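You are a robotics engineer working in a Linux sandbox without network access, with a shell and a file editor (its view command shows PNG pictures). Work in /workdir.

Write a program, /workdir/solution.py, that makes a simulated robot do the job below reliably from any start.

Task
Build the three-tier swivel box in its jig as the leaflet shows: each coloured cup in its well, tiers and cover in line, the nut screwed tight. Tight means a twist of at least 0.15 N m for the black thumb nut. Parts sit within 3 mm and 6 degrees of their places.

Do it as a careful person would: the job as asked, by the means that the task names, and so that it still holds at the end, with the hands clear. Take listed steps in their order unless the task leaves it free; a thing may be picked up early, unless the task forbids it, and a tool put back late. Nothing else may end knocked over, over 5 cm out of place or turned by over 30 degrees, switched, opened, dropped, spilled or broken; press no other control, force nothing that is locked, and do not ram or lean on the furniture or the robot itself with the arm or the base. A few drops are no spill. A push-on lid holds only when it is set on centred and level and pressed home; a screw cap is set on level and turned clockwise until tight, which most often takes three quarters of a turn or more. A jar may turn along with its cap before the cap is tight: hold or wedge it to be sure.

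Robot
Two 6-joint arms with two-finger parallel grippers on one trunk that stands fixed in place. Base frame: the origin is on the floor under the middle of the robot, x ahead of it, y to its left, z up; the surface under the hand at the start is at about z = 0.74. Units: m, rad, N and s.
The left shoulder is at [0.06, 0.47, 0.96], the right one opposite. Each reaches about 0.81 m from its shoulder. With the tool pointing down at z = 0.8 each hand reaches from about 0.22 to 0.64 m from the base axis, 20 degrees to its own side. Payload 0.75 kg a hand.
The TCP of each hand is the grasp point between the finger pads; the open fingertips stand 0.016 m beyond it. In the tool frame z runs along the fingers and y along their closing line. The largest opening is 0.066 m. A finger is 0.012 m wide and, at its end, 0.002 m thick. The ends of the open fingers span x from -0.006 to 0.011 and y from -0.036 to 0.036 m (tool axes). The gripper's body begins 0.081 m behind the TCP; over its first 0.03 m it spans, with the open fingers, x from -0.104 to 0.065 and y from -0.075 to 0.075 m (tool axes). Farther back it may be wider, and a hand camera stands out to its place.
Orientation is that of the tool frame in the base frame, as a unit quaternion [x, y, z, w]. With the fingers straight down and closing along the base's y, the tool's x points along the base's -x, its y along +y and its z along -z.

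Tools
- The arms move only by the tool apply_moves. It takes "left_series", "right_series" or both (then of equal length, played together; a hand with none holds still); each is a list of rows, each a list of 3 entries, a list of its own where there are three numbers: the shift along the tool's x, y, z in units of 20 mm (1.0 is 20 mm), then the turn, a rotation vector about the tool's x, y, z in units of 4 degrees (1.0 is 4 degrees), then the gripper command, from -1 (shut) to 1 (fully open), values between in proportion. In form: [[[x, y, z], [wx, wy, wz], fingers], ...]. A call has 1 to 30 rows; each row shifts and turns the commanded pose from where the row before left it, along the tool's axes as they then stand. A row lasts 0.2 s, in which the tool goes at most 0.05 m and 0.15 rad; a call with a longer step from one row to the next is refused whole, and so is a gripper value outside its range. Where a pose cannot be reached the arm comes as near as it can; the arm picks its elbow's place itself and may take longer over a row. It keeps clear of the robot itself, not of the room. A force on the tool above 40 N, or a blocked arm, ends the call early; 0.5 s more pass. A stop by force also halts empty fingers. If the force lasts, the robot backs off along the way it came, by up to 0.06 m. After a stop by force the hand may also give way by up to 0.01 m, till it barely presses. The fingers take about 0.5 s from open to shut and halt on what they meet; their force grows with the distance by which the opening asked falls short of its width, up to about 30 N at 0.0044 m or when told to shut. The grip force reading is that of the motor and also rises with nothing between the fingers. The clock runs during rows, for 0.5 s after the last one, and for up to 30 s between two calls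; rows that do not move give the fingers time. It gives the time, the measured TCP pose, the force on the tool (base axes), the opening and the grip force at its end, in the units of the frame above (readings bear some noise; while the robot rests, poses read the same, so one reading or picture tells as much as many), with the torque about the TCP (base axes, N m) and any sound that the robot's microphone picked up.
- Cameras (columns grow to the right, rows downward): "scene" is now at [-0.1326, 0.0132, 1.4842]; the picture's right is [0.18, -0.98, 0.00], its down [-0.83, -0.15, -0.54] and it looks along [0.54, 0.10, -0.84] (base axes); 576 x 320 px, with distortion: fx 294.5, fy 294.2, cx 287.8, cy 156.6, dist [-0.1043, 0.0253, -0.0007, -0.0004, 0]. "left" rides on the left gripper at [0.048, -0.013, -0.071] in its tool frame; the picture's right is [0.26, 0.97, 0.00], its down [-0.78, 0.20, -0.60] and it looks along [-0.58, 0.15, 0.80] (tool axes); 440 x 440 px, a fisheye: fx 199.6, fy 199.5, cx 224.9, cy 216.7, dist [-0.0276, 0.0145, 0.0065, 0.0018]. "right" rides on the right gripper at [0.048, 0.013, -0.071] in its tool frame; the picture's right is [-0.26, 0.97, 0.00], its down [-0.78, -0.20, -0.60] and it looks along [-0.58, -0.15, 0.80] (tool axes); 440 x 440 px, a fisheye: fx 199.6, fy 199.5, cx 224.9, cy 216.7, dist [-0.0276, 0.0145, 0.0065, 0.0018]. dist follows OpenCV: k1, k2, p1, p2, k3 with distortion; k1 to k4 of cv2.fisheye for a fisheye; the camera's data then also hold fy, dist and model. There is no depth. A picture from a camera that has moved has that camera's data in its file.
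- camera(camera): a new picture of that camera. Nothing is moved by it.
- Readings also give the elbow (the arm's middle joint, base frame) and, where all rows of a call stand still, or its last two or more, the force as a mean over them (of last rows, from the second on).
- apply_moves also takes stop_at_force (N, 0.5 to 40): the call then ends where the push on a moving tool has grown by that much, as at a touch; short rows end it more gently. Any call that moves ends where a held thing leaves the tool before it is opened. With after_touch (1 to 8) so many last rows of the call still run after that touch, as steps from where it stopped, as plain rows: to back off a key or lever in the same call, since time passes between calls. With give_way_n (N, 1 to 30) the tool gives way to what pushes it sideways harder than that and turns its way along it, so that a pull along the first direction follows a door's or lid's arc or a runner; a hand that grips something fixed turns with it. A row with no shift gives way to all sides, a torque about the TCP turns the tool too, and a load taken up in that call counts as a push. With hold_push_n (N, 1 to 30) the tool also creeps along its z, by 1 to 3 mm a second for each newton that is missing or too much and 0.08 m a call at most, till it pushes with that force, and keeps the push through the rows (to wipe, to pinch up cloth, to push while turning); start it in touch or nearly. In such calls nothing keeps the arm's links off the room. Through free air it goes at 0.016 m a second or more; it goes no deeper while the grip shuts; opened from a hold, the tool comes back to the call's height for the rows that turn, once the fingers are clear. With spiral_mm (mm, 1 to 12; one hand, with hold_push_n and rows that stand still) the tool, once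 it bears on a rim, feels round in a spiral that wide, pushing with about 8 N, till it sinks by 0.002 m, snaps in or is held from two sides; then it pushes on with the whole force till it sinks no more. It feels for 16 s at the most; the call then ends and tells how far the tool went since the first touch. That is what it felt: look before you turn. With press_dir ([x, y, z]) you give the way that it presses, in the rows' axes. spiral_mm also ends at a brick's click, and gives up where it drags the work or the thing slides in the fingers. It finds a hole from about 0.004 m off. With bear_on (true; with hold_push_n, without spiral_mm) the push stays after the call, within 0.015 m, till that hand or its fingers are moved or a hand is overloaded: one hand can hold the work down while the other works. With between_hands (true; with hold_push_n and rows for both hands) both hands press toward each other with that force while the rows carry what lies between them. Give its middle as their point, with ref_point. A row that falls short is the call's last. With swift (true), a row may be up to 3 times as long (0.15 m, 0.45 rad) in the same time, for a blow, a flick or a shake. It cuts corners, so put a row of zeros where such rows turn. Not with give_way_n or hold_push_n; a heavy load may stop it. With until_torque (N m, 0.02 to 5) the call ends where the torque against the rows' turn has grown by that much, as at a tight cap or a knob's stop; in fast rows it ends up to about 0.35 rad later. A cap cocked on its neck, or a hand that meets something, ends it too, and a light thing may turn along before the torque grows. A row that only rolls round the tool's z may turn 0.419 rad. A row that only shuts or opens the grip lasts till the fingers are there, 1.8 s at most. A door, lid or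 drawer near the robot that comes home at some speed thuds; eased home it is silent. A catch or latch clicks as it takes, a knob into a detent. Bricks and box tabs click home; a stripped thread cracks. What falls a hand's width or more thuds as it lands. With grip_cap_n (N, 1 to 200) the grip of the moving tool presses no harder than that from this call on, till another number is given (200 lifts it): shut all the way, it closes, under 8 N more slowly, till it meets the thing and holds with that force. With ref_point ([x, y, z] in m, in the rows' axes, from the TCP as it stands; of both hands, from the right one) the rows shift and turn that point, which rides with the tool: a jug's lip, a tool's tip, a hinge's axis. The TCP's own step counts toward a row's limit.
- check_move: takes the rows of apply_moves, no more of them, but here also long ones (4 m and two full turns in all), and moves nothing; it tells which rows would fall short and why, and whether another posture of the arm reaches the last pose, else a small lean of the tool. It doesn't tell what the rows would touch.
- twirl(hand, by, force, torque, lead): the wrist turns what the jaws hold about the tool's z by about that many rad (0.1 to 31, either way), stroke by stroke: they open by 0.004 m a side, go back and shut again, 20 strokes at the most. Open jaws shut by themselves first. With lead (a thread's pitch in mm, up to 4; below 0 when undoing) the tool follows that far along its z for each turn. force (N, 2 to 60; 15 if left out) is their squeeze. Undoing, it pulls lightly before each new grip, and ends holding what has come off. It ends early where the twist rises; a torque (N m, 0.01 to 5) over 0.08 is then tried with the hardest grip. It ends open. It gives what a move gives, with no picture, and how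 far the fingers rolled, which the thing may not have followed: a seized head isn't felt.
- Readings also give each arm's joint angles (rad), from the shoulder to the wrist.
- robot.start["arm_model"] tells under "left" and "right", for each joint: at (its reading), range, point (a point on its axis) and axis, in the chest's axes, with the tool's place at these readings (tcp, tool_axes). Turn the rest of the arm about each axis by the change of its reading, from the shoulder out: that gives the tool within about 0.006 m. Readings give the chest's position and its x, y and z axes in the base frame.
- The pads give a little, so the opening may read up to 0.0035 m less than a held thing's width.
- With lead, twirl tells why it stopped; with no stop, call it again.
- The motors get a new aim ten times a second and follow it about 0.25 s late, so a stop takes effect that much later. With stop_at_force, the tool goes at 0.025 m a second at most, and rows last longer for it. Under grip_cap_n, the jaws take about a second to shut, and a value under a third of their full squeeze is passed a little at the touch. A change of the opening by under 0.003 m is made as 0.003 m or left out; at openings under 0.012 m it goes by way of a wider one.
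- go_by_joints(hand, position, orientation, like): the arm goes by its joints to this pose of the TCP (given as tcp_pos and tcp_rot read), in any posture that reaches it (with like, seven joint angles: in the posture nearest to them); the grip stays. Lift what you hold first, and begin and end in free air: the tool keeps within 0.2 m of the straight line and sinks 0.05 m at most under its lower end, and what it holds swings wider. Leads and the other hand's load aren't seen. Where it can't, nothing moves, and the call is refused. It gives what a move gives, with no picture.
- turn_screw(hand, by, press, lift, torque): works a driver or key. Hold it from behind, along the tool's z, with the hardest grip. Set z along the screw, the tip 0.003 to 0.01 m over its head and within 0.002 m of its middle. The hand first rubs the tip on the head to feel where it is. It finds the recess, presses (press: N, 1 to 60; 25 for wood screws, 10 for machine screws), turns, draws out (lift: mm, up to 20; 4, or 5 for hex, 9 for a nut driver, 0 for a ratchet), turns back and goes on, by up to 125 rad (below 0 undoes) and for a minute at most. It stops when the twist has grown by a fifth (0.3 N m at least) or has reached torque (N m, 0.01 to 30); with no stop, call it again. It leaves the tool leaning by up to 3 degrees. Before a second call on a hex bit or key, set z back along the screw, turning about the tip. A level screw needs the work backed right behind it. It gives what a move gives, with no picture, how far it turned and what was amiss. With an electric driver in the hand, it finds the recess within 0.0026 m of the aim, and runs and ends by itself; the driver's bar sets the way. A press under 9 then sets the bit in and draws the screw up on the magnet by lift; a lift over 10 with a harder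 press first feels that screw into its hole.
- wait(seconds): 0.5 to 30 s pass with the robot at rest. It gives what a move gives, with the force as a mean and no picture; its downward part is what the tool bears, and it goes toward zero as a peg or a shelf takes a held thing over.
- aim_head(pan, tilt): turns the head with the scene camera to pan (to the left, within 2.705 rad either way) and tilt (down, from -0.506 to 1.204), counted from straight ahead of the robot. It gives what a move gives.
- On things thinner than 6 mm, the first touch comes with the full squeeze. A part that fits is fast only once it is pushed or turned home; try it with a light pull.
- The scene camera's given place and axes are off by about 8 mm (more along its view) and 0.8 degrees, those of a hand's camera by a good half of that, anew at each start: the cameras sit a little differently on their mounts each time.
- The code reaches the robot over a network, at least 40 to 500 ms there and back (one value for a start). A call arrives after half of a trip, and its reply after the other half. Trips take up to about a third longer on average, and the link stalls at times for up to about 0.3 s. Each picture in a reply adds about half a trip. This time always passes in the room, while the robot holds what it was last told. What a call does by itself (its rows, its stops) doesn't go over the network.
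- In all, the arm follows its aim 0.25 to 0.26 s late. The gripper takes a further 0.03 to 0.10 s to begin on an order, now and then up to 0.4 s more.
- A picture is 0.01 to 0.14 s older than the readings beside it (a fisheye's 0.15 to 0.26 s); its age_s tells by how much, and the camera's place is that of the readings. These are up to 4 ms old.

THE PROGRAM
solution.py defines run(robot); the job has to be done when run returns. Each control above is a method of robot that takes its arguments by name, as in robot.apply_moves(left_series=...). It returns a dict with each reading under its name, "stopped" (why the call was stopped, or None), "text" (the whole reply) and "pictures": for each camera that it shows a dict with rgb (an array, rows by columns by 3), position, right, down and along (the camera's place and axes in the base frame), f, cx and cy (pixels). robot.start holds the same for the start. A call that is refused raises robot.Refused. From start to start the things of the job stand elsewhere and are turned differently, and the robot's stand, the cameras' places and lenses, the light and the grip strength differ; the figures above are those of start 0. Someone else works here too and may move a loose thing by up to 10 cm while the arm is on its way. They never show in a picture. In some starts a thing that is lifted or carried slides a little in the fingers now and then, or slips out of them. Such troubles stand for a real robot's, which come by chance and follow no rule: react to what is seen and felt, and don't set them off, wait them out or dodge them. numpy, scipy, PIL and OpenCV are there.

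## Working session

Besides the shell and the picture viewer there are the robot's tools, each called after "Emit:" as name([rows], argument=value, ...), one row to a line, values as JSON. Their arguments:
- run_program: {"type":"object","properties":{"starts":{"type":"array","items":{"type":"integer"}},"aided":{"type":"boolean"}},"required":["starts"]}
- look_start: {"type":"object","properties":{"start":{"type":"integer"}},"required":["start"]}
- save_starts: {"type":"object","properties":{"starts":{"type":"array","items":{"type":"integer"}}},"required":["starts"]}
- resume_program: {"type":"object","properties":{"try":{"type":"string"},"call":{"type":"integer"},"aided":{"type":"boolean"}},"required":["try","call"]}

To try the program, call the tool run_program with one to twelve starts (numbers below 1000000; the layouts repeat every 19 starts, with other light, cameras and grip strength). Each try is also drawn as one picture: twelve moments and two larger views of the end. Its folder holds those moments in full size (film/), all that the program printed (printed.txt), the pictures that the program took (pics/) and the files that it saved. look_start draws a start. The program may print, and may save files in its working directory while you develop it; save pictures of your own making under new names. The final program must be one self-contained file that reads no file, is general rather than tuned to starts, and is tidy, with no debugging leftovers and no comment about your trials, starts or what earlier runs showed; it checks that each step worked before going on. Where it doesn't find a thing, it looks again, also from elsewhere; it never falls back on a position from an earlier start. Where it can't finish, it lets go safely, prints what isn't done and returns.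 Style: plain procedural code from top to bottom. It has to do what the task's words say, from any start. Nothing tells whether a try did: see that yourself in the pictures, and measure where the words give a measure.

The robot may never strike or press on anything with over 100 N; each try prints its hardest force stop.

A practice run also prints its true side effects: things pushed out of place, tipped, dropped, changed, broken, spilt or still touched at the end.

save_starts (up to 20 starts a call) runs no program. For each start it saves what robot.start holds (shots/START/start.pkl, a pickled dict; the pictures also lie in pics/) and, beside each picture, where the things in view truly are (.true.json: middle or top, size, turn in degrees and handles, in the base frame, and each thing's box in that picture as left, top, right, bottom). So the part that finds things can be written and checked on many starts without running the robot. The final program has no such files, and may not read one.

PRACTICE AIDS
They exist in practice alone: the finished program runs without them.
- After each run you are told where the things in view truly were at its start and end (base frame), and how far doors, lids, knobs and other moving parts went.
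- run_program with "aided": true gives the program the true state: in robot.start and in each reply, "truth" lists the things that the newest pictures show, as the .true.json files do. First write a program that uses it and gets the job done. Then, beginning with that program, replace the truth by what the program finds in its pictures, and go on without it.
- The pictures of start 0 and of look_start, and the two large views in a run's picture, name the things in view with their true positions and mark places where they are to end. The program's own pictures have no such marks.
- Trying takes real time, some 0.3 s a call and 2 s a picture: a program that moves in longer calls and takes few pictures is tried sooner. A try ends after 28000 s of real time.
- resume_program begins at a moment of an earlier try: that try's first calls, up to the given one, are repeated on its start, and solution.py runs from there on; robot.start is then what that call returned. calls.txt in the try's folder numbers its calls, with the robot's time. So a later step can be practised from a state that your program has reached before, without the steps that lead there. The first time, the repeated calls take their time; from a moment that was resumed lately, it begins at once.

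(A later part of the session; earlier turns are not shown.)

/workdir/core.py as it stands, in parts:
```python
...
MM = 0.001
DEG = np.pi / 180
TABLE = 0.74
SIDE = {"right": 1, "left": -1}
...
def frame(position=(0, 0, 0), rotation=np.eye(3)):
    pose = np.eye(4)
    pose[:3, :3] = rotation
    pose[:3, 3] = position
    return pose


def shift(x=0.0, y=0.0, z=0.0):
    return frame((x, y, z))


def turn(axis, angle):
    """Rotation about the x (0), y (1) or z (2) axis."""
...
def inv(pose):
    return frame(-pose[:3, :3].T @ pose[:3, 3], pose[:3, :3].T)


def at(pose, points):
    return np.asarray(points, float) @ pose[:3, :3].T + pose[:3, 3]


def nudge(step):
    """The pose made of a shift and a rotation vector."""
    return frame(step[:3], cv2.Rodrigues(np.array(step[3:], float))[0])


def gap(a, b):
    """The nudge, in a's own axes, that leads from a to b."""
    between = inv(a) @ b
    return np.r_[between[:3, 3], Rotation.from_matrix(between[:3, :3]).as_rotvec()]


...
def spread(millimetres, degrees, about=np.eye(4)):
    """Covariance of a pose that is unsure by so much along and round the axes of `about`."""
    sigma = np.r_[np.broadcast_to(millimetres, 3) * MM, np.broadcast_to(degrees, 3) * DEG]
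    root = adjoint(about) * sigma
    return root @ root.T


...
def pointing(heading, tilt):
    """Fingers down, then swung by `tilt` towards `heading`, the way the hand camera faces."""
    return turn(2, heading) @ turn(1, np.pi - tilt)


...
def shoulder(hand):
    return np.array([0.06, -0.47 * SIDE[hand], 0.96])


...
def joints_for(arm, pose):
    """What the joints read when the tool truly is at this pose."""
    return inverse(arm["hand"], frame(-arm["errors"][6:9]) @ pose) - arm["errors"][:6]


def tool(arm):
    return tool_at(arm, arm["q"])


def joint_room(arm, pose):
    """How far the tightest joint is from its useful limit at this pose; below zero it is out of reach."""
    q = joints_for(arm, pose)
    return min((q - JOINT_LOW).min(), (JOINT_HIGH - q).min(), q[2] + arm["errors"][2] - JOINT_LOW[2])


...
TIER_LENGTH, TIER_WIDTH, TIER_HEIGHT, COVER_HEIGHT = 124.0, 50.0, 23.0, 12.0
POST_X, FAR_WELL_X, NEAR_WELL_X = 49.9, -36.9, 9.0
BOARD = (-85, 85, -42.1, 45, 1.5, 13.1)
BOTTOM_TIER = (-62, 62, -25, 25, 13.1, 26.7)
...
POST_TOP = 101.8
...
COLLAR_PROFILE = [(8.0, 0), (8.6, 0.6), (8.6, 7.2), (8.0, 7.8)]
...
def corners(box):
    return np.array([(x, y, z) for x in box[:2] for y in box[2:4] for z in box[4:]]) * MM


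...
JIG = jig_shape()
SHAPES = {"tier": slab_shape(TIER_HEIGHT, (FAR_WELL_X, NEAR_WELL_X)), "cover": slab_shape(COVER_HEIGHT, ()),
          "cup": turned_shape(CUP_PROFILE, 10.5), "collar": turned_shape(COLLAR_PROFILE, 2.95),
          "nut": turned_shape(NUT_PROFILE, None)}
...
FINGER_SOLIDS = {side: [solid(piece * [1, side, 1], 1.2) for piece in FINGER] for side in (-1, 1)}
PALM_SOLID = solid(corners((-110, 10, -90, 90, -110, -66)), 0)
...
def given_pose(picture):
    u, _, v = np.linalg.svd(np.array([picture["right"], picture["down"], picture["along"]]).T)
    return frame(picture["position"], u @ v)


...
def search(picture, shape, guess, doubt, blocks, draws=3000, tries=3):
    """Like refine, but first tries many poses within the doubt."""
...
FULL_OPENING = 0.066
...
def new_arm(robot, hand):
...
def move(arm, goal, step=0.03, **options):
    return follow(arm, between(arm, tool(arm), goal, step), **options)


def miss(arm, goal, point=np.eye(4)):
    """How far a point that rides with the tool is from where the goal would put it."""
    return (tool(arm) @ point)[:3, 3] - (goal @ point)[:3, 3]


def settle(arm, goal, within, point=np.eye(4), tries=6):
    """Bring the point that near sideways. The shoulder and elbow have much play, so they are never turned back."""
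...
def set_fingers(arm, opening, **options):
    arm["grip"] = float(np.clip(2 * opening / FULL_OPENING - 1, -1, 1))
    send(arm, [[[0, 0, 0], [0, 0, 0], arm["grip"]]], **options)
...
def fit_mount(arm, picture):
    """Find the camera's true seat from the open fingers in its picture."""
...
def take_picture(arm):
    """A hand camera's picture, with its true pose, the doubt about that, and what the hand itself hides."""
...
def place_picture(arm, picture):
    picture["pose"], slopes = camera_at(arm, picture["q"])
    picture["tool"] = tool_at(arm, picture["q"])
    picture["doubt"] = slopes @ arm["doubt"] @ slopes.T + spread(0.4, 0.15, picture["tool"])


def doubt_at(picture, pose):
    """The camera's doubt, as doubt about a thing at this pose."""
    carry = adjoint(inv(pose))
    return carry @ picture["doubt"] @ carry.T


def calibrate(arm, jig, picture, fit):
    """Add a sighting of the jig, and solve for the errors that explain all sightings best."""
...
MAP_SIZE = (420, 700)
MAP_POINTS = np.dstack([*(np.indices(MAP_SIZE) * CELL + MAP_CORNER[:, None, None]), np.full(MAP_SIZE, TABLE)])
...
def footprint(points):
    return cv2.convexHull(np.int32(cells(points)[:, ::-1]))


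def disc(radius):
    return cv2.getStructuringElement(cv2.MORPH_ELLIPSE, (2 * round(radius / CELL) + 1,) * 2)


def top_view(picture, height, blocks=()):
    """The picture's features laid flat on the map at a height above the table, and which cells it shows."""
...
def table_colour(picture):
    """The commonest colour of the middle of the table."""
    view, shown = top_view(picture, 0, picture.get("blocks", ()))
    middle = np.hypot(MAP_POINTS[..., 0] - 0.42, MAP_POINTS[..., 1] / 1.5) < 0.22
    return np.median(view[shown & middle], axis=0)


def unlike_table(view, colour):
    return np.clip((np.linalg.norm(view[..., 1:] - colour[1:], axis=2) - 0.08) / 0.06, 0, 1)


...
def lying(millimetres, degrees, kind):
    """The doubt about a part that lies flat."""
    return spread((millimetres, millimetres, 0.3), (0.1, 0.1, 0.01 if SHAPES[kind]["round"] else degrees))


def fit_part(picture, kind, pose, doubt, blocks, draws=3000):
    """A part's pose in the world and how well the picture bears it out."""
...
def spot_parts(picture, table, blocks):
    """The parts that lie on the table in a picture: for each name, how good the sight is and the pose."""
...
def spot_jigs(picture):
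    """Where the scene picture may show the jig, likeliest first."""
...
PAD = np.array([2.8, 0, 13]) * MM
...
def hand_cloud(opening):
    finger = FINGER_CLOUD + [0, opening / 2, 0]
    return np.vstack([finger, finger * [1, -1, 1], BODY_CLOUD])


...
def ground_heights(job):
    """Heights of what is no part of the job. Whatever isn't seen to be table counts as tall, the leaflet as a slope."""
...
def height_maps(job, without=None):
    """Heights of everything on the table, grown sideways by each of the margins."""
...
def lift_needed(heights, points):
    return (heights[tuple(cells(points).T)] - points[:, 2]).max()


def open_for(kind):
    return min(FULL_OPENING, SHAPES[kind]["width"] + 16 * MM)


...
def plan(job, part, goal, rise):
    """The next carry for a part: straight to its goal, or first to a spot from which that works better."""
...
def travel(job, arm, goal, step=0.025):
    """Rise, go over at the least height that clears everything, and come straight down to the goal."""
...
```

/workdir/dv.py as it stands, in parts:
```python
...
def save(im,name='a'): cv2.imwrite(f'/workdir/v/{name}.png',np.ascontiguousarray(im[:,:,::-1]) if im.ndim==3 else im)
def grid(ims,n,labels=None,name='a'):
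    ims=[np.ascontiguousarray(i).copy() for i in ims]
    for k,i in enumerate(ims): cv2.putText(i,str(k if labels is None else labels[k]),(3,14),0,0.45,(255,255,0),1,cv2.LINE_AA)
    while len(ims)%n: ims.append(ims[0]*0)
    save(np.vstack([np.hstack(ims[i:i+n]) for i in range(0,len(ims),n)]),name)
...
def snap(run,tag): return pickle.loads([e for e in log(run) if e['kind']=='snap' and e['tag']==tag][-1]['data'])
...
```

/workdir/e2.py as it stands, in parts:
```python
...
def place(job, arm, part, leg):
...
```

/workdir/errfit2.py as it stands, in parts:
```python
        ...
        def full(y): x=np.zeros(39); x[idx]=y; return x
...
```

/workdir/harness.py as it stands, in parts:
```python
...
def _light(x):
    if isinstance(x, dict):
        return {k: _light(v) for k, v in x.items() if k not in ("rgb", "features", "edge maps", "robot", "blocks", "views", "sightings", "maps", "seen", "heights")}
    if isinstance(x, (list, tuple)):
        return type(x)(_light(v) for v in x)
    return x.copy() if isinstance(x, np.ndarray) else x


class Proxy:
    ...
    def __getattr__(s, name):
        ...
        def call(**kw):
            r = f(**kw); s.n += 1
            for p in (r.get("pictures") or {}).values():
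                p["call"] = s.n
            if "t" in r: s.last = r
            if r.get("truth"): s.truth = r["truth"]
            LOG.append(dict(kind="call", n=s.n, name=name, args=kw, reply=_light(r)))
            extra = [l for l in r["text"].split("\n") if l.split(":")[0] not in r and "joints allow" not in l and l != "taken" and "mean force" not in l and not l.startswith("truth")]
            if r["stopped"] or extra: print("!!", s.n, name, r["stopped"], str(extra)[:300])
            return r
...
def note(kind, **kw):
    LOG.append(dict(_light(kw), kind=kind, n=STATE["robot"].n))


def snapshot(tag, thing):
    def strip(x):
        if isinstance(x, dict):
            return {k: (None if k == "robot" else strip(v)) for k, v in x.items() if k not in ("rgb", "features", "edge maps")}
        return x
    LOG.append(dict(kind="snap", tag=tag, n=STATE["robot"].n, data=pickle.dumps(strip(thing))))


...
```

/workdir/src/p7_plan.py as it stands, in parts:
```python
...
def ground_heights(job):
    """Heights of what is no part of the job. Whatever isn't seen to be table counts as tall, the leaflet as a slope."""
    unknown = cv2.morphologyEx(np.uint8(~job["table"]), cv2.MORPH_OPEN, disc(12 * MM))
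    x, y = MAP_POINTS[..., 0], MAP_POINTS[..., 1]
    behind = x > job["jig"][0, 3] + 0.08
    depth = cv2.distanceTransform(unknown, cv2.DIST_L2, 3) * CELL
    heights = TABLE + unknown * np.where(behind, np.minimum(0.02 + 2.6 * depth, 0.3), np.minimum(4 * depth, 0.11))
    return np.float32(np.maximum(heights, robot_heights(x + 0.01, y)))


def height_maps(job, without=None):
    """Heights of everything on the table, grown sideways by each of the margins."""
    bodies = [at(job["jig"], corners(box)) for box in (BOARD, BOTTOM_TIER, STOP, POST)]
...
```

```bash
cd /workdir; cat > src/p8_look.py <<'EOF'
# ---------------------------------------------------------------- looking

def blocks_for(job, arm, picture, without=None):
    """What may hide things in this picture: the hand, the jig and the parts, but for one of them."""
    camera = inv(picture["pose"])
    blocks = picture["blocks"] + [(camera @ job["jig"], planes) for planes in JIG["solids"] if without is not JIG]
    for part in job["parts"].values():
        if part is not without and part["pose"] is not None:
            pose = picture["tool"] @ part["in hand"] if part is arm["held"] else part["pose"]
            blocks.append((camera @ pose, SHAPES[part["kind"]]["hull"]))
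    return blocks


def sight_jig(job, arm, picture, draws=500):
    """Calibrate the arm further if the picture shows enough of the jig."""
    doubt = doubt_at(picture, job["jig"]) + spread(0.4, 0.1)
    fit = search(picture, JIG, inv(picture["pose"]) @ job["jig"], doubt, blocks_for(job, arm, picture, JIG), draws, 4)
    good = fit is not None and fit["score"] > 0.6 and len(fit["points"]) > 50
    if good:
        calibrate(arm, job["jig"], picture, fit)
    return good


def sight_held(arm, picture):
    """Measure how the held part sits in the fingers; if it has slid, look more widely."""
    part, seat = arm["held"], inv(picture["pose"]) @ picture["tool"]
    pads, fits = inv(part["as gripped"]) @ frame(PAD), []
    for doubt in (spread((0.8, 0.4, 0.8), (0.6, 1.5, 0.6), pads), spread((4, 0.6, 4), (1.5, 9, 1.5), pads)):
        fits.append(search(picture, SHAPES[part["kind"]], seat @ part["as gripped"], doubt, picture["blocks"]))
    if None in fits or max(fit["score"] for fit in fits) < 0.55:
        return False
    slid = fits[1]["score"] > fits[0]["score"] + 0.05
    part["in hand"] = inv(seat) @ fits[int(slid)]["pose"]
    if slid:
        part["as gripped"] = part["in hand"]
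    return True


def notice(job, arm, picture):
    """Take note of the bare table and the loose parts in a picture; gives the names of those seen."""
    if "table colour" not in arm:
        arm["table colour"] = table_colour(picture)
    camera = inv(picture["pose"])
    blocks = picture["blocks"] + [(camera @ job["jig"], planes - [0, 0, 0, 2 * MM]) for planes in JIG["solids"]]
    blocks += [(camera @ part["pose"], SHAPES[part["kind"]]["hull"]) for part in job["parts"].values()
               if part["placed"] and part["kind"] != "cup"]
    view, shown = top_view(picture, 0, blocks)
    job["table"] |= shown & (cv2.blur(unlike_table(view, arm["table colour"]), (3, 3)) < 0.1)
    seen = []
    for name, (worth, pose) in spot_parts(picture, arm["table colour"], blocks).items():
        part = job["parts"][name]
        if not part["placed"] and (part["pose"] is None or worth > min(part["worth"], 0.5)):
            part.update(pose=pose, worth=worth)
            cv2.fillConvexPoly(job["table"].view(np.uint8), footprint(at(pose, SHAPES[part["kind"]]["body"])), 1)
            seen.append(name)
    return seen


def view_pose(arm, target, distance, swivel, tilt):
    """A pose within reach from which the hand camera has the target in sight, or None."""
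    bearing = np.arctan2(*(target - shoulder(arm["hand"]))[1::-1])
    for more in np.arange(0, 50, 5) * DEG:
        pose = frame(target) @ turn(2, bearing) @ turn(1, -more) @ pointing(swivel, tilt)
        pose = pose @ turn(1, -8 * DEG) @ shift(z=-distance) @ turn(1, 8 * DEG) @ frame(-arm["mount"][:3, 3])
        if joint_room(arm, pose) > 0.08 and pose[2, 3] > TABLE + 0.135:
            return pose
    return None


def park(job, arm):
    travel(job, arm, shift(0.25, -0.42 * SIDE[arm["hand"]], 1.05) @ pointing(0, 0), 0.04)
    arm["parked"] = True


def use(job, hand):
    """Get the other hand out of the way."""
    for other in job["arms"].values():
        if other["hand"] != hand and not other["parked"]:
            park(job, other)
    return job["arms"][hand]


def look_at(job, hand, target, distance, swivel, tilt):
    """Take a picture of a place from above; None if the hand can't get there."""
    arm = job["arms"][hand]
    pose = view_pose(arm, np.array(target), distance, swivel, tilt)
    if pose is None or lift_needed(height_maps(job)[-1], at(pose, hand_cloud(FULL_OPENING))) > -0.01:
        return None
    use(job, hand)
    if arm["grip"] < 1:
        set_fingers(arm, FULL_OPENING)
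    travel(job, arm, pose, 0.035)
    return take_picture(arm)


def calibrate_arm(job, hand):
    """Look at the jig from several sides; gives the pictures, or nothing if the jig isn't borne out."""
    arm, pictures = job["arms"][hand], []
    for distance, swivel, tilt in ((0.28, 0, 0), (0.22, 70, 0), (0.2, 0, 35), (0.22, -70, 0), (0.25, 35, 20),
                                   (0.25, -35, 20), (0.3, 0, 20)):
        picture = look_at(job, hand, at(job["jig"], (0, 0, 0.03)), distance, swivel * DEG * SIDE[hand], tilt * DEG)
        if picture and sight_jig(job, arm, picture, 20000):
            pictures.append(picture)
        if len(pictures) == 4:
            return pictures
    return []


def sweep(job, hand, swivel):
    """Pictures of this hand's half of the table."""
    for x, y in ((-0.13, 0.1), (0.09, 0.1), (0.09, 0.3), (-0.13, 0.3)):
        target = job["jig"][:3, 3] + (x, -y * SIDE[hand], 0)
        bearing = np.arctan2(*(target - shoulder(hand))[1::-1])
        picture = look_at(job, hand, target, 0.27, swivel * SIDE[hand] - bearing, 15 * DEG * (x > 0))
        if picture:
            sight_jig(job, job["arms"][hand], picture)
            yield picture


def survey(job):
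    """Find the jig from the head, calibrate both arms on it and map the table. False if there is no jig."""
    robot = job["robot"]
    for pan, tilt in ((0, 0.9), (0.15, 1.0), (-0.15, 0.8)):
        robot.aim_head(pan=pan, tilt=tilt)
        robot.wait(seconds=0.5)
        scene = dict(robot.camera(camera="scene")["pictures"]["scene"])
        scene["pose"] = given_pose(scene)
        for _, job["jig"] in spot_jigs(scene)[:2]:
            pictures = {}
            for hand, arm in job["arms"].items():
                arm.update(errors=np.zeros(15), sightings=[], doubt=arm["prior"])
            for hand in job["arms"]:
                pictures[hand] = calibrate_arm(job, hand)
                if not pictures[hand]:
                    break
                pictures[hand] += list(sweep(job, hand, 0))
            else:
                for hand, arm in job["arms"].items():
                    for picture in pictures[hand][::-1]:
                        place_picture(arm, picture)
                        notice(job, arm, picture)
                cv2.fillConvexPoly(job["table"].view(np.uint8), footprint(at(job["jig"], corners(BOARD))), 1)
                job["ground"] = ground_heights(job)
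                return True
    return False


def look_for(job, name, near):
    """Search for a part that isn't where it was: round about there first, then the whole table."""
    hands = sorted(job["arms"], key=lambda hand: np.linalg.norm(near - shoulder(hand)))
    for distance, swivel in ((0.24, 0), (0.24, 70), (0.24, -70)):
        picture = look_at(job, hands[0], (near[0], near[1], TABLE), distance, swivel * DEG, 0)
        if picture and name in notice(job, job["arms"][hands[0]], picture):
            return True
    for swivel in (0, 50 * DEG, -40 * DEG):
        for hand in hands:
            if any(name in notice(job, job["arms"][hand], picture) for picture in sweep(job, hand, swivel)):
                return True
    return False


EOF
cat > src/p9_task.py <<'EOF'
# ---------------------------------------------------------------- handling the parts

LEVELS = TABLE + MM * (BOTTOM_TIER[5] + np.cumsum([0, TIER_HEIGHT, TIER_HEIGHT, COVER_HEIGHT, COLLAR_PROFILE[-1][1]]))
STEPS = [("red cup", FAR_WELL_X, 0), ("yellow cup", NEAR_WELL_X, 0), ("pale tier", 0, 0),
         ("green cup", FAR_WELL_X, 1), ("orange cup", NEAR_WELL_X, 1), ("dark tier", 0, 1),
         ("blue cup", FAR_WELL_X, 2), ("purple cup", NEAR_WELL_X, 2), ("cover", 0, 2),
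         ("collar", POST_X, 3), ("nut", POST_X, 4)]
WELL_DEPTH = 19 * MM
f1 = lambda v, k=1000: np.round(np.asarray(v) * k, 1).tolist()


def sight_part(job, arm, picture, part, doubt):
    """Measure a part that lies about where it is thought to; False if it isn't there."""
    score, pose = fit_part(picture, part["kind"], part["pose"], doubt, blocks_for(job, arm, picture, part))
    note("part", score=score, moved=gap(part["pose"], pose))
    if score > 0.6:
        part["pose"] = pose
    return score > 0.6


def holds(arm):
    return abs(arm["opening"] - SHAPES[arm["held"]["kind"]]["width"] + 1.5 * MM) < 3.5 * MM


def lose(job, arm, part):
    """The part is gone from its place or from the fingers: rise clear and mark it as missing."""
    part.update(pose=None, near=tool(arm)[:3, 3], placed=False)
    arm["held"] = None
    set_fingers(arm, open_for(part["kind"]))
    move(arm, shift(z=0.05) @ tool(arm), 0.015)
    return False


def pick(job, arm, part, leg):
    kind = part["kind"]
    part["pose"] = leg["from"]
    set_fingers(arm, open_for(kind))
    travel(job, arm, shift(z=0.045) @ part["pose"] @ leg["grasp"])
    picture = take_picture(arm)
    if not sight_part(job, arm, picture, part, lying(4, 3, kind)):
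        return lose(job, arm, part)
    move(arm, shift(z=0.012) @ part["pose"] @ leg["grasp"], 0.012, rest=2)
    picture = take_picture(arm)
    if not sight_part(job, arm, picture, part, lying(1.5, 1.5, kind)):
        return lose(job, arm, part)
    goal = part["pose"] @ leg["grasp"]
    move(arm, goal, 0.004, rest=1)
    settle(arm, goal, 1.0 * MM, tries=3)
    picture = take_picture(arm)
    if not sight_part(job, arm, picture, part, lying(1, 1, kind)):
        return lose(job, arm, part)
    note("grasp", miss=miss(arm, part["pose"] @ leg["grasp"]))
    gripped = inv(tool(arm)) @ part["pose"]
    set_fingers(arm, 0)
    arm["held"] = part
    part["in hand"] = part["as gripped"] = squeezed(kind, gripped)
    if not holds(arm):
        return lose(job, arm, part)
    move(arm, shift(z=0.02) @ tool(arm), 0.01, rest=2)
    if not holds(arm):
        return lose(job, arm, part)
    sight_held(arm, take_picture(arm))
    return True


def squeezed(kind, pose):
    """A part's pose in the tool frame once the pads have drawn it into the middle and squared it up."""
    centre = frame(at(pose, (0, 0, 0)) if SHAPES[kind]["round"] else PAD)
    side = pose[:3, 1] * np.sign(pose[1, 1])
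    if not SHAPES[kind]["round"]:
        pose = centre @ nudge(np.r_[0, 0, 0, np.cross(side, (0, 1, 0))]) @ inv(centre) @ pose
    return shift(y=-pose[1, 3]) @ pose


def release(arm, rise=0.035):
    part = arm["held"]
    part["pose"], arm["held"] = tool(arm) @ part["in hand"], None
    set_fingers(arm, SHAPES[part["kind"]]["width"] + 8 * MM)
    move(arm, shift(z=rise) @ tool(arm), 0.012, rest=2)


def carry(job, arm, goal):
    """Bring the held part to a pose; False if it is lost on the way."""
    for _ in range(3):
        stopped = travel(job, arm, goal @ inv(arm["held"]["in hand"]))
        if not holds(arm):
            return lose(job, arm, arm["held"])
        if not stopped:
            break
    return True


def put_down(job, arm, goal):
    part = arm["held"]
    if carry(job, arm, shift(z=0.015) @ goal):
        sight_held(arm, take_picture(arm))
        move(arm, shift(z=-0.003) @ goal @ inv(part["in hand"]), 0.005, rest=1, free=False)
        release(arm)
        part["pose"] = goal


def line_up(job, arm, goal, point, within):
    """Look at the held part and at the jig, and bring a point of the part over its place."""
    part, picture = arm["held"], take_picture(arm)
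    seen = sight_held(arm, picture), sight_jig(job, arm, picture)
    settle(arm, goal @ inv(part["in hand"]), within, part["in hand"] @ point)
    note("lined", seen=seen, miss=miss(arm, goal @ inv(part["in hand"]), part["in hand"] @ point), held=part["in hand"])


def put_in_well(job, arm, goal):
    part = arm["held"]
    if not carry(job, arm, shift(z=0.014) @ goal):
        return False
    line_up(job, arm, shift(z=0.01) @ goal, np.eye(4), 1.2 * MM)
    move(arm, goal @ inv(part["in hand"]), 0.004, rest=1, free=False)
    release(arm)
    part["pose"] = shift(z=5 * MM - WELL_DEPTH) @ goal
    take_picture(arm)
    return True


def sunk(arm, point):
    """How far the held part's hole is down the post."""
    return TABLE + POST_TOP * MM - (tool(arm) @ arm["held"]["in hand"] @ point)[2, 3]


def put_on_post(job, arm, goal):
    part = arm["held"]
    hole = np.eye(4) if SHAPES[part["kind"]]["round"] else shift(x=POST_X * MM)
    entry = shift(z=TABLE + POST_TOP * MM - goal[2, 3]) @ goal
    if not carry(job, arm, shift(z=0.016) @ entry):
        return False
    for attempt in range(4):
        picture = take_picture(arm)
        sight_held(arm, picture), sight_jig(job, arm, picture)
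        move(arm, shift(z=0.004) @ entry @ inv(part["in hand"]), 0.004, rest=2)
        line_up(job, arm, shift(z=0.003) @ entry, hole, 0.5 * MM)
        if part["kind"] == "nut":
            snapshot("nut", job)
        move(arm, shift(z=-0.008) @ entry @ inv(part["in hand"]), 0.003, rest=2, free=False)
        note("dip", sunk=sunk(arm, hole), miss=miss(arm, entry @ inv(part["in hand"]), part["in hand"] @ hole))
        if part["kind"] == "nut":
            take_picture(arm)
            return True
        if sunk(arm, hole) > 0.003:
            break
        print(part["kind"], "missed", f1(sunk(arm, hole)))
        take_picture(arm)
        snapshot("missed", job)
        move(arm, shift(z=0.016) @ entry @ inv(part["in hand"]), 0.008, rest=2)
    else:
        raise RuntimeError("no entry")
    here = tool(arm) @ part["in hand"] @ hole
    seat = shift(*(here[:2, 3] - (goal @ hole)[:2, 3])) @ goal @ inv(part["in hand"])
    for beyond in (0.002, 0.006, 0.012):
        move(arm, shift(z=-beyond) @ seat, 0.006, rest=2, free=False)
        note("down", miss=miss(arm, seat, part["in hand"] @ hole))
        if miss(arm, seat)[2] < 0.001:
            break
    else:
        print(part["kind"], "stuck", f1(miss(arm, seat, part["in hand"] @ hole)))
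    take_picture(arm)
    release(arm)
    part["pose"] = goal
    take_picture(arm)
    return True


def goal_of(job, kind, x, level):
    goal = shift(z=LEVELS[level] - TABLE) @ job["jig"] @ shift(x * MM)
    if kind == "cup":
        return shift(z=-5 * MM) @ goal
    if kind == "nut":
        return shift(z=TABLE + POST_TOP * MM - 0.004 - goal[2, 3]) @ goal
    return goal if kind == "collar" else goal @ shift(POST_X * MM) @ turn(2, 0.8 * DEG) @ shift(-POST_X * MM)


def install(job, name, x, level):
    part = job["parts"][name]
    goal = goal_of(job, part["kind"], x, level)
    for _ in range(8):
        if part["pose"] is None and not look_for(job, name, part["near"]):
            raise RuntimeError("the " + name + " is nowhere to be seen")
        leg = plan(job, part, goal, 0.02 if part["kind"] == "cup" else TABLE + POST_TOP * MM + 0.016 - goal[2, 3])
        if leg is None:
            snapshot("noplan", job)
            raise RuntimeError("the " + name + " can't be reached")
        note("leg", name=name, leg=leg)
        arm = use(job, leg["hand"])
        if not pick(job, arm, part, leg):
            print("pick failed", name, arm["robot"].n)
            continue
        if not leg["final"]:
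            put_down(job, arm, leg["to"])
        elif (put_in_well if part["kind"] == "cup" else put_on_post)(job, arm, leg["to"]):
            part["placed"] = True
            return
    raise RuntimeError("the " + name + " could not be put in")


def run(robot):
    job = {"robot": robot, "arms": {hand: new_arm(robot, hand) for hand in SIDE}, "jig": shift(2, 0, TABLE),
           "table": np.zeros(MAP_SIZE, bool), "ground": np.full(MAP_SIZE, TABLE, np.float32), "parts": {}}
    for name, _, _ in STEPS:
        job["parts"][name] = {"kind": name.split()[-1], "pose": None, "placed": False, "near": np.array([0.45, 0, TABLE])}
    for hand, arm in job["arms"].items():
        fit_mount(arm, robot.start["pictures"][hand])
        park(job, arm)
    if not survey(job):
        return print("no jig")
    snapshot("surveyed", job)
    print("missing", [name for name, part in job["parts"].items() if part["pose"] is None])
    for name, x, level in STEPS:
        install(job, name, x, level)
EOF
cat > mk.sh <<'EOF'
#!/bin/bash
cd /workdir; cat src/p[1-9]*.py > core.py; cat core.py $@ harness.py > solution.py; python -c "import ast;ast.parse(open('solution.py').read())"
EOF
chmod +x mk.sh; python - <<'EOF'
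s=open('/workdir/harness.py').read()
s=s.replace('"sightings", "maps", "seen", "heights")','"sightings", "maps", "heights", "text")')
s=s.replace('''reply=_light(r)))
            extra''','''reply=_light(r), text=r["text"][:r["text"].find("truth")] if "truth" in r["text"] else r["text"]))
            extra''')
s=s.replace('''            extra = [l''','''            extra = [l''')
s=s.replace('''if r["stopped"] or extra: print("!!", s.n, name, r["stopped"], str(extra)[:300])''','''if r["stopped"] or extra: print("!!", s.n, str(r["stopped"])[:70], str([l for l in extra if not l.startswith("stopped")])[:90])''')
open('/workdir/harness.py','w').write(s)
EOF
./mk.sh; cat > t3.py <<'EOF'
from dv import *
import time, dev, core
core.note=lambda *a,**k:None
for s in (0,4,7):
    run=f'008_start{s}'; S=survey(run); sn=snap(run,'calibrated')
    job={'jig':sn['jig'],'arms':sn['arms'],'table':np.zeros(MAP_SIZE,bool),'parts':{n:{'kind':n.split()[-1],'pose':None,'placed':False} for n,_,_ in STEPS}}
    for a in job['arms'].values(): a['held']=None
    for p in S:
        seat=inv(p['pose'])@p['tool']
        p['blocks']=[(seat,PALM_SOLID)]+[(seat@shift(y=side*0.033),pl) for side in(-1,1) for pl in FINGER_SOLIDS[side]]
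        notice(job,job['arms'][p['name']],p)
    cv2.fillConvexPoly(job["table"].view(np.uint8), footprint(at(job["jig"], corners(BOARD))), 1)
    job['ground']=ground_heights(job)
    H=height_maps(job)[0]
    save(np.uint8(np.clip((H-TABLE)/0.3,0,1)**0.5*255)[::-1,::-1],f'h{s}')
    for name,x,level in STEPS:
        part=job['parts'][name]; goal=goal_of(job,part['kind'],x,level); o=''
        for _ in range(3):
            t=time.time(); leg=plan(job,part,goal,0.02 if part["kind"] == "cup" else TABLE + POST_TOP * MM + 0.016 - goal[2, 3])
            if leg is None: o+=' NONE'; break
            a=job['arms'][leg['hand']]; T=leg['to']@leg['grasp']
            o+=' | %s %s c%.1f tilt%.0f q%s %.1fs'%(leg['hand'][0],'fin' if leg['final'] else 'stage',leg['cost'],np.arcsin(T[2,0])/DEG,joints_for(a,T)[[1,2,5]].round(2),time.time()-t)
            part['pose']=leg['to']
            if leg['final']: break
        part['placed']=True; part['pose']=goal if part['kind']!='cup' else shift(z=-.014)@goal
        print(s,name,o)
grid([np.dstack([cv2.imread(f'v/h{s}.png',0)]*3) for s in (0,4,7)],2)
EOF
python t3.py
```

```text
0 red cup  | r fin c1.0 tilt-24 q[0.92 1.09 0.37] 0.1s
0 yellow cup  | l fin c4.2 tilt-40 q[1.09 0.86 0.24] 0.2s
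0 pale tier  | l stage c4.6 tilt-15 q[0.99 0.99 2.17] 1.0s | r fin c1.0 tilt-12 q[ 0.89  1.08 -1.09] 0.0s
0 green cup  | r fin c1.0 tilt-16 q[ 0.98  0.86 -0.04] 0.1s
0 orange cup  | r fin c0.8 tilt-16 q[ 0.93  0.96 -1.05] 0.2s
0 dark tier  | r fin c1.4 tilt-12 q[ 0.85  1.07 -1.08] 0.0s
0 blue cup  | l fin c2.8 tilt-32 q[0.96 0.9  0.52] 0.1s
0 purple cup  | r fin c0.6 tilt-16 q[ 0.85  1.03 -0.75] 0.2s
0 cover  | r fin c1.3 tilt-12 q[ 0.83  1.06 -1.07] 0.0s
0 collar  | r fin c3.2 tilt-8 q[0.8  1.07 0.13] 0.2s
0 nut  | r fin c0.5 tilt-8 q[0.78 1.04 0.13] 0.2s
4 red cup  | l fin c1.1 tilt-24 q[0.96 1.01 0.67] 0.1s
4 yellow cup  | l fin c2.0 tilt-32 q[ 0.97  1.05 -0.04] 0.2s
4 pale tier  | l stage c9.1 tilt-15 q[ 0.92  1.12 -0.06] 0.6s | r fin c5.7 tilt-48 q[ 1.08  0.92 -1.54] 0.0s
4 green cup  | l fin c2.5 tilt-32 q[0.86 1.18 0.84] 0.1s
4 orange cup  | l fin c2.0 tilt-32 q[ 0.93  1.05 -0.04] 0.1s
4 dark tier  | r fin c4.9 tilt-48 q[ 1.03  0.93 -1.5 ] 0.0s
4 blue cup  | l fin c1.2 tilt-24 q[0.89 0.99 0.64] 0.1s
4 purple cup  | l fin c2.0 tilt-32 q[ 0.89  1.04 -0.04] 0.1s
4 cover  | r stage c7.6 tilt-0 q[ 0.87  1.22 -0.63] 0.8s | r fin c4.4 tilt-48 q[ 1.    0.93 -1.47] 0.0s
4 collar  | l fin c5.7 tilt-40 q[ 0.94  0.96 -0.51] 0.1s
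4 nut  | r fin c2.0 tilt-32 q[ 0.83  1.04 -0.01] 0.1s
7 red cup  | l fin c0.4 tilt8 q[ 0.91  1.06 -2.14] 0.2s
7 yellow cup  | l fin c0.8 tilt-16 q[0.92 1.05 0.22] 0.2s
7 pale tier  | l fin c2.8 tilt-24 q[ 1.   0.9 -0.8] 0.0s
7 green cup  | r fin c1.8 tilt8 q[ 0.93  0.93 -2.6 ] 0.2s
7 orange cup  | r fin c0.2 tilt-0 q[ 0.9   0.98 -0.07] 0.2s
7 dark tier  | r fin c1.0 tilt-0 q[ 0.77  1.22 -0.65] 0.0s
7 blue cup  | r fin c0.6 tilt-8 q[ 0.91  0.89 -0.03] 0.2s
7 purple cup  | r fin c0.2 tilt-8 q[ 0.75  1.19 -0.09] 0.2s
7 cover  | r stage c7.5 tilt-15 q[1.1  0.77 0.18] 1.2s | l fin c2.2 tilt-30 q[ 0.88  1.03 -0.89] 0.0s
7 collar  | r fin c3.1 tilt-0 q[ 0.73  1.19 -0.12] 0.2s
7 nut  | r fin c0.0 tilt-0 q[ 0.7   1.17 -0.12] 0.2s
```

View /workdir/v/a.png

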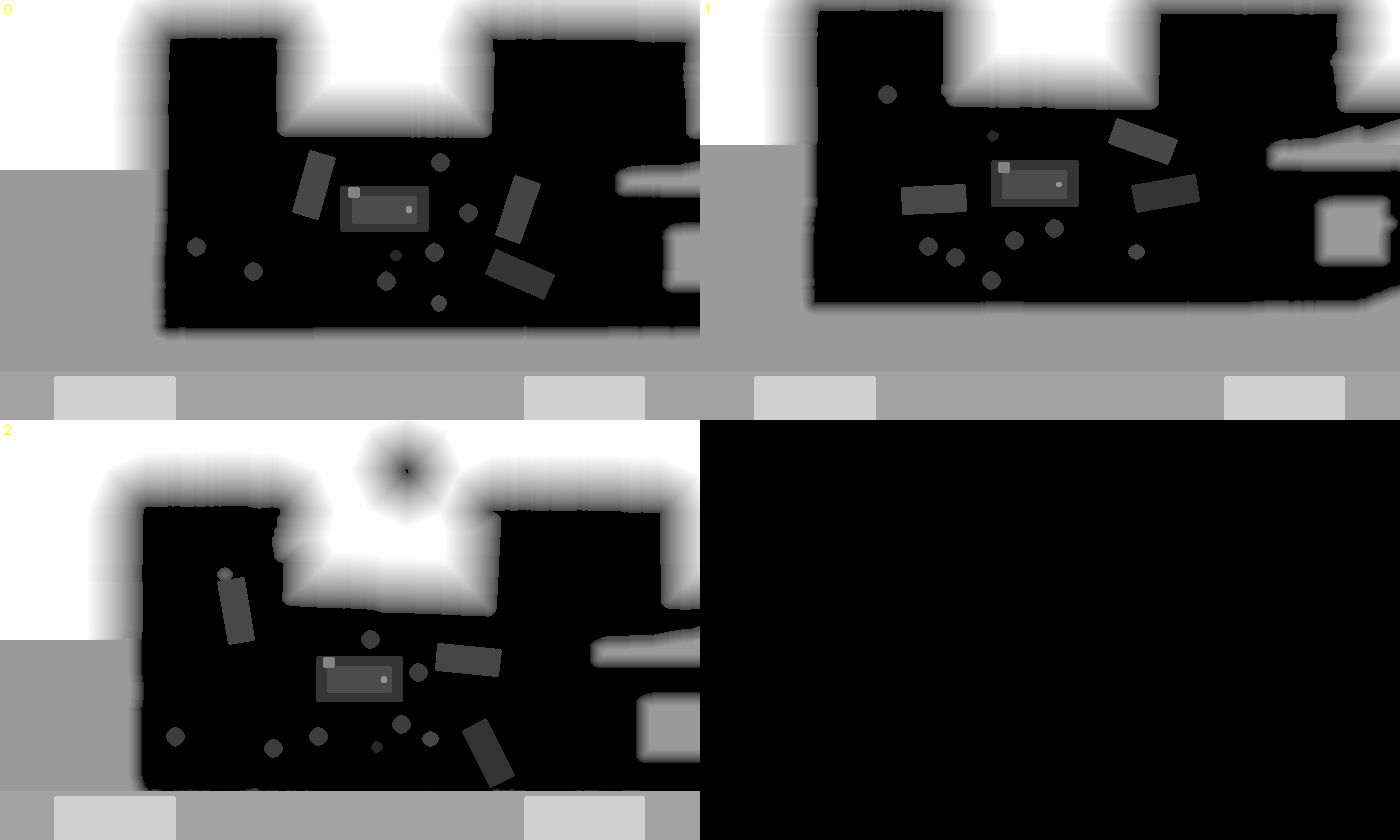

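```bash
cd /workdir; python - <<'EOF'
s=open('src/p7_plan.py').read()
s=s.replace('''    unknown = cv2.morphologyEx(np.uint8(~job["table"]), cv2.MORPH_OPEN, disc(12 * MM))
    x, y = MAP_POINTS[..., 0], MAP_POINTS[..., 1]
    behind = x > job["jig"][0, 3] + 0.08
''','''    x, y = MAP_POINTS[..., 0], MAP_POINTS[..., 1]
    behind = x > job["jig"][0, 3] + 0.08
    bare = cv2.morphologyEx(np.uint8(job["table"]), cv2.MORPH_OPEN, disc(6 * MM))
    unknown = cv2.fillConvexPoly(np.uint8(behind), cv2.convexHull(cv2.findNonZero(bare)), 1) & (1 - bare)
    for part in job["parts"].values():
        if part["pose"] is not None:
            cv2.polylines(unknown, [footprint(at(part["pose"], SHAPES[part["kind"]]["body"]))], True, 0, 10)
    unknown = cv2.morphologyEx(unknown, cv2.MORPH_OPEN, disc(12 * MM))
''')
open('src/p7_plan.py','w').write(s)
EOF
./mk.sh
```

```text
(no output)
```

Emit:
run_program(starts=[190,194,197], aided=true)

```text
start 190: the program ran to its end; ended at 522 s after 338 calls; force stops 0; side effects: sb knob is still touched; picture: runs/013_start190/film.png
truly, at the start (base frame, m): pale tier middle [0.544, 0.073, 0.751], turned 164.0 degrees; dark tier middle [0.498, -0.336, 0.751], turned -18.0 degrees; swivel cover middle [0.369, -0.339, 0.746], turned -113.0 degrees; little lacquered cup middle [0.593, -0.182, 0.748], turned -72.0 degrees; little lacquered cup middle [0.421, 0.304, 0.748], turned -126.0 degrees; little lacquered cup middle [0.414, -0.17, 0.748], turned -60.0 degrees; little lacquered cup middle [0.492, -0.238, 0.748], turned -30.0 degrees; little lacquered cup middle [0.373, 0.192, 0.748], turned 122.0 degrees; little lacquered cup middle [0.356, -0.072, 0.748], turned 14.0 degrees; brass collar middle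 [0.408, -0.094, 0.744], turned -38.0 degrees; black thumb nut middle [0.312, -0.178, 0.752], turned 66.0 degrees; grooved post middle [0.55, -0.562, 0.797], turned -90.0 degrees; bottom tier middle [0.5, -0.07, 0.793], turned -90.0 degrees; grooved post middle [0.55, -0.628, 0.797], turned 0.0 degrees; leaflet middle [0.741, -0.07, 0.873], turned -90.0 degrees; post holder middle [0.55, -0.66, 0.75], turned -90.0 degrees
truly, at the end (base frame, m): pale tier middle [0.5, -0.07, 0.778], turned -90.0 degrees; dark tier middle [0.5, -0.07, 0.801], turned -90.0 degrees; swivel cover middle [0.5, -0.07, 0.819], turned -90.0 degrees; little lacquered cup middle [0.499, -0.034, 0.802], turned 91.0 degrees; brass collar middle [0.5, -0.12, 0.829], turned 8.0 degrees; black thumb nut middle [0.501, -0.12, 0.854], turned 53.0 degrees; bottom tier middle [0.5, -0.07, 0.793], turned -90.0 degrees; leaflet middle [0.741, -0.07, 0.873], turned -90.0 degrees
truly, parts that move: door lever turns from 0 (shut) to 40 (open) degrees: -0 at the start, -0 to -0 on the way, -0 at the end
missing []
pick failed red cup 44
tier missed 0.8
pick failed nut 300
pick failed nut 313
calls 338 t 521.7 cpu 41

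start 194: the program ran to its end; ended at 536 s after 349 calls; force stops 4, the hardest at 43 N; side effects: sb knob is still touched; picture: runs/013_start194/film.png
truly, at the start (base frame, m): pale tier middle [0.518, 0.229, 0.751], turned -88.0 degrees; dark tier middle [0.632, -0.188, 0.751], turned -110.0 degrees; swivel cover middle [0.528, -0.234, 0.746], turned 100.0 degrees; little lacquered cup middle [0.461, -0.008, 0.748], turned 9.0 degrees; little lacquered cup middle [0.357, 0.113, 0.748], turned 172.0 degrees; little lacquered cup middle [0.722, 0.327, 0.748], turned 132.0 degrees; little lacquered cup middle [0.42, 0.24, 0.748], turned -52.0 degrees; little lacquered cup middle [0.436, 0.067, 0.748], turned -145.0 degrees; little lacquered cup middle [0.402, 0.185, 0.748], turned 93.0 degrees; brass collar middle [0.644, 0.116, 0.744], turned 153.0 degrees; black thumb nut middle [0.411, -0.173, 0.752], turned 179.0 degrees; bottom tier middle [0.55, 0.03, 0.793], turned -90.0 degrees
truly, at the end (base frame, m): pale tier middle [0.549, 0.03, 0.778], turned -89.0 degrees; dark tier middle [0.549, 0.03, 0.801], turned -89.0 degrees; swivel cover middle [0.55, 0.03, 0.819], turned -89.0 degrees; little lacquered cup middle [0.681, 0.128, 0.748], turned 101.0 degrees; brass collar middle [0.55, -0.019, 0.829], turned 137.0 degrees; black thumb nut middle [0.546, -0.021, 0.853], turned 135.0 degrees; bottom tier middle [0.55, 0.03, 0.793], turned -90.0 degrees; leaflet middle [0.796, -0.005, 0.873], turned -90.0 degrees; grooved post middle [0.6, -0.462, 0.797], turned -90.0 degrees
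truly, parts that move: door lever turns from 0 (shut) to 40 (open) degrees: -0 at the start, -0 to -0 on the way, -0 at the end
missing []
!! 112 stopped in row 12 (right hand): the force on the tool passed its limit []
!! 113 stopped in row 9 (right hand): the force on the tool passed its limit  []
!! 114 stopped in row 9 (right hand): the force on the tool passed its limit  []
tier stuck [4.5, 8.7, 36.5]
!! 140 stopped in row 9 (left hand): the force on the tool passed its limit a []
cover missed 0.9
collar missed 1.7
collar missed 2.0
collar stuck [1.6, -4.6, 7.2]
calls 349 t 536.1 cpu 38

start 197: the program ran to its end; ended at 458 s after 327 calls; force stops 0; side effects: sb knob is still touched; picture: runs/013_start197/film.png
truly, at the start (base frame, m): pale tier middle [0.532, 0.227, 0.751], turned -171.0 degrees; dark tier middle [0.437, -0.237, 0.751], turned 84.0 degrees; swivel cover middle [0.252, -0.276, 0.746], turned -153.0 degrees; little lacquered cup middle [0.28, 0.345, 0.748], turned 71.0 degrees; little lacquered cup middle [0.257, 0.15, 0.748], turned -167.0 degrees; little lacquered cup middle [0.48, -0.042, 0.748], turned -101.0 degrees; little lacquered cup middle [0.413, -0.138, 0.748], turned 95.0 degrees; little lacquered cup middle [0.31, -0.104, 0.748], turned 101.0 degrees; little lacquered cup middle [0.285, 0.059, 0.748], turned 53.0 degrees; brass collar middle [0.264, -0.054, 0.744], turned 168.0 degrees; black thumb nut middle [0.28, -0.161, 0.752], turned 118.0 degrees; bottom tier middle [0.4, -0.02, 0.793], turned -90.0 degrees; grooved post middle [0.45, -0.512, 0.797], turned -90.0 degrees; leaflet middle [0.632, -0.082, 0.873], turned -92.0 degrees; grooved post middle [0.45, -0.578, 0.797], turned 0.0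 degrees; grooved post middle [0.45, -0.642, 0.797], turned -90.0 degrees
truly, at the end (base frame, m): pale tier middle [0.401, -0.02, 0.779], turned -90.0 degrees; dark tier middle [0.399, -0.02, 0.802], turned -88.0 degrees; swivel cover middle [0.401, -0.02, 0.819], turned -90.0 degrees; little lacquered cup middle [0.401, 0.016, 0.78], turned -89.0 degrees; little lacquered cup middle [0.401, -0.028, 0.78], turned 77.0 degrees; little lacquered cup middle [0.398, 0.016, 0.803], turned 103.0 degrees; brass collar middle [0.401, -0.07, 0.829], turned 136.0 degrees; black thumb nut middle [0.401, -0.07, 0.851], turned 119.0 degrees; bottom tier middle [0.401, -0.02, 0.793], turned -90.0 degrees; leaflet middle [0.632, -0.082, 0.873], turned -92.0 degrees
missing []
!! 240 stopped in row 5 (right hand): the held thing left the tool; the comma []
pick failed cover 242
collar missed 2.1
calls 327 t 458.0 cpu 37
```

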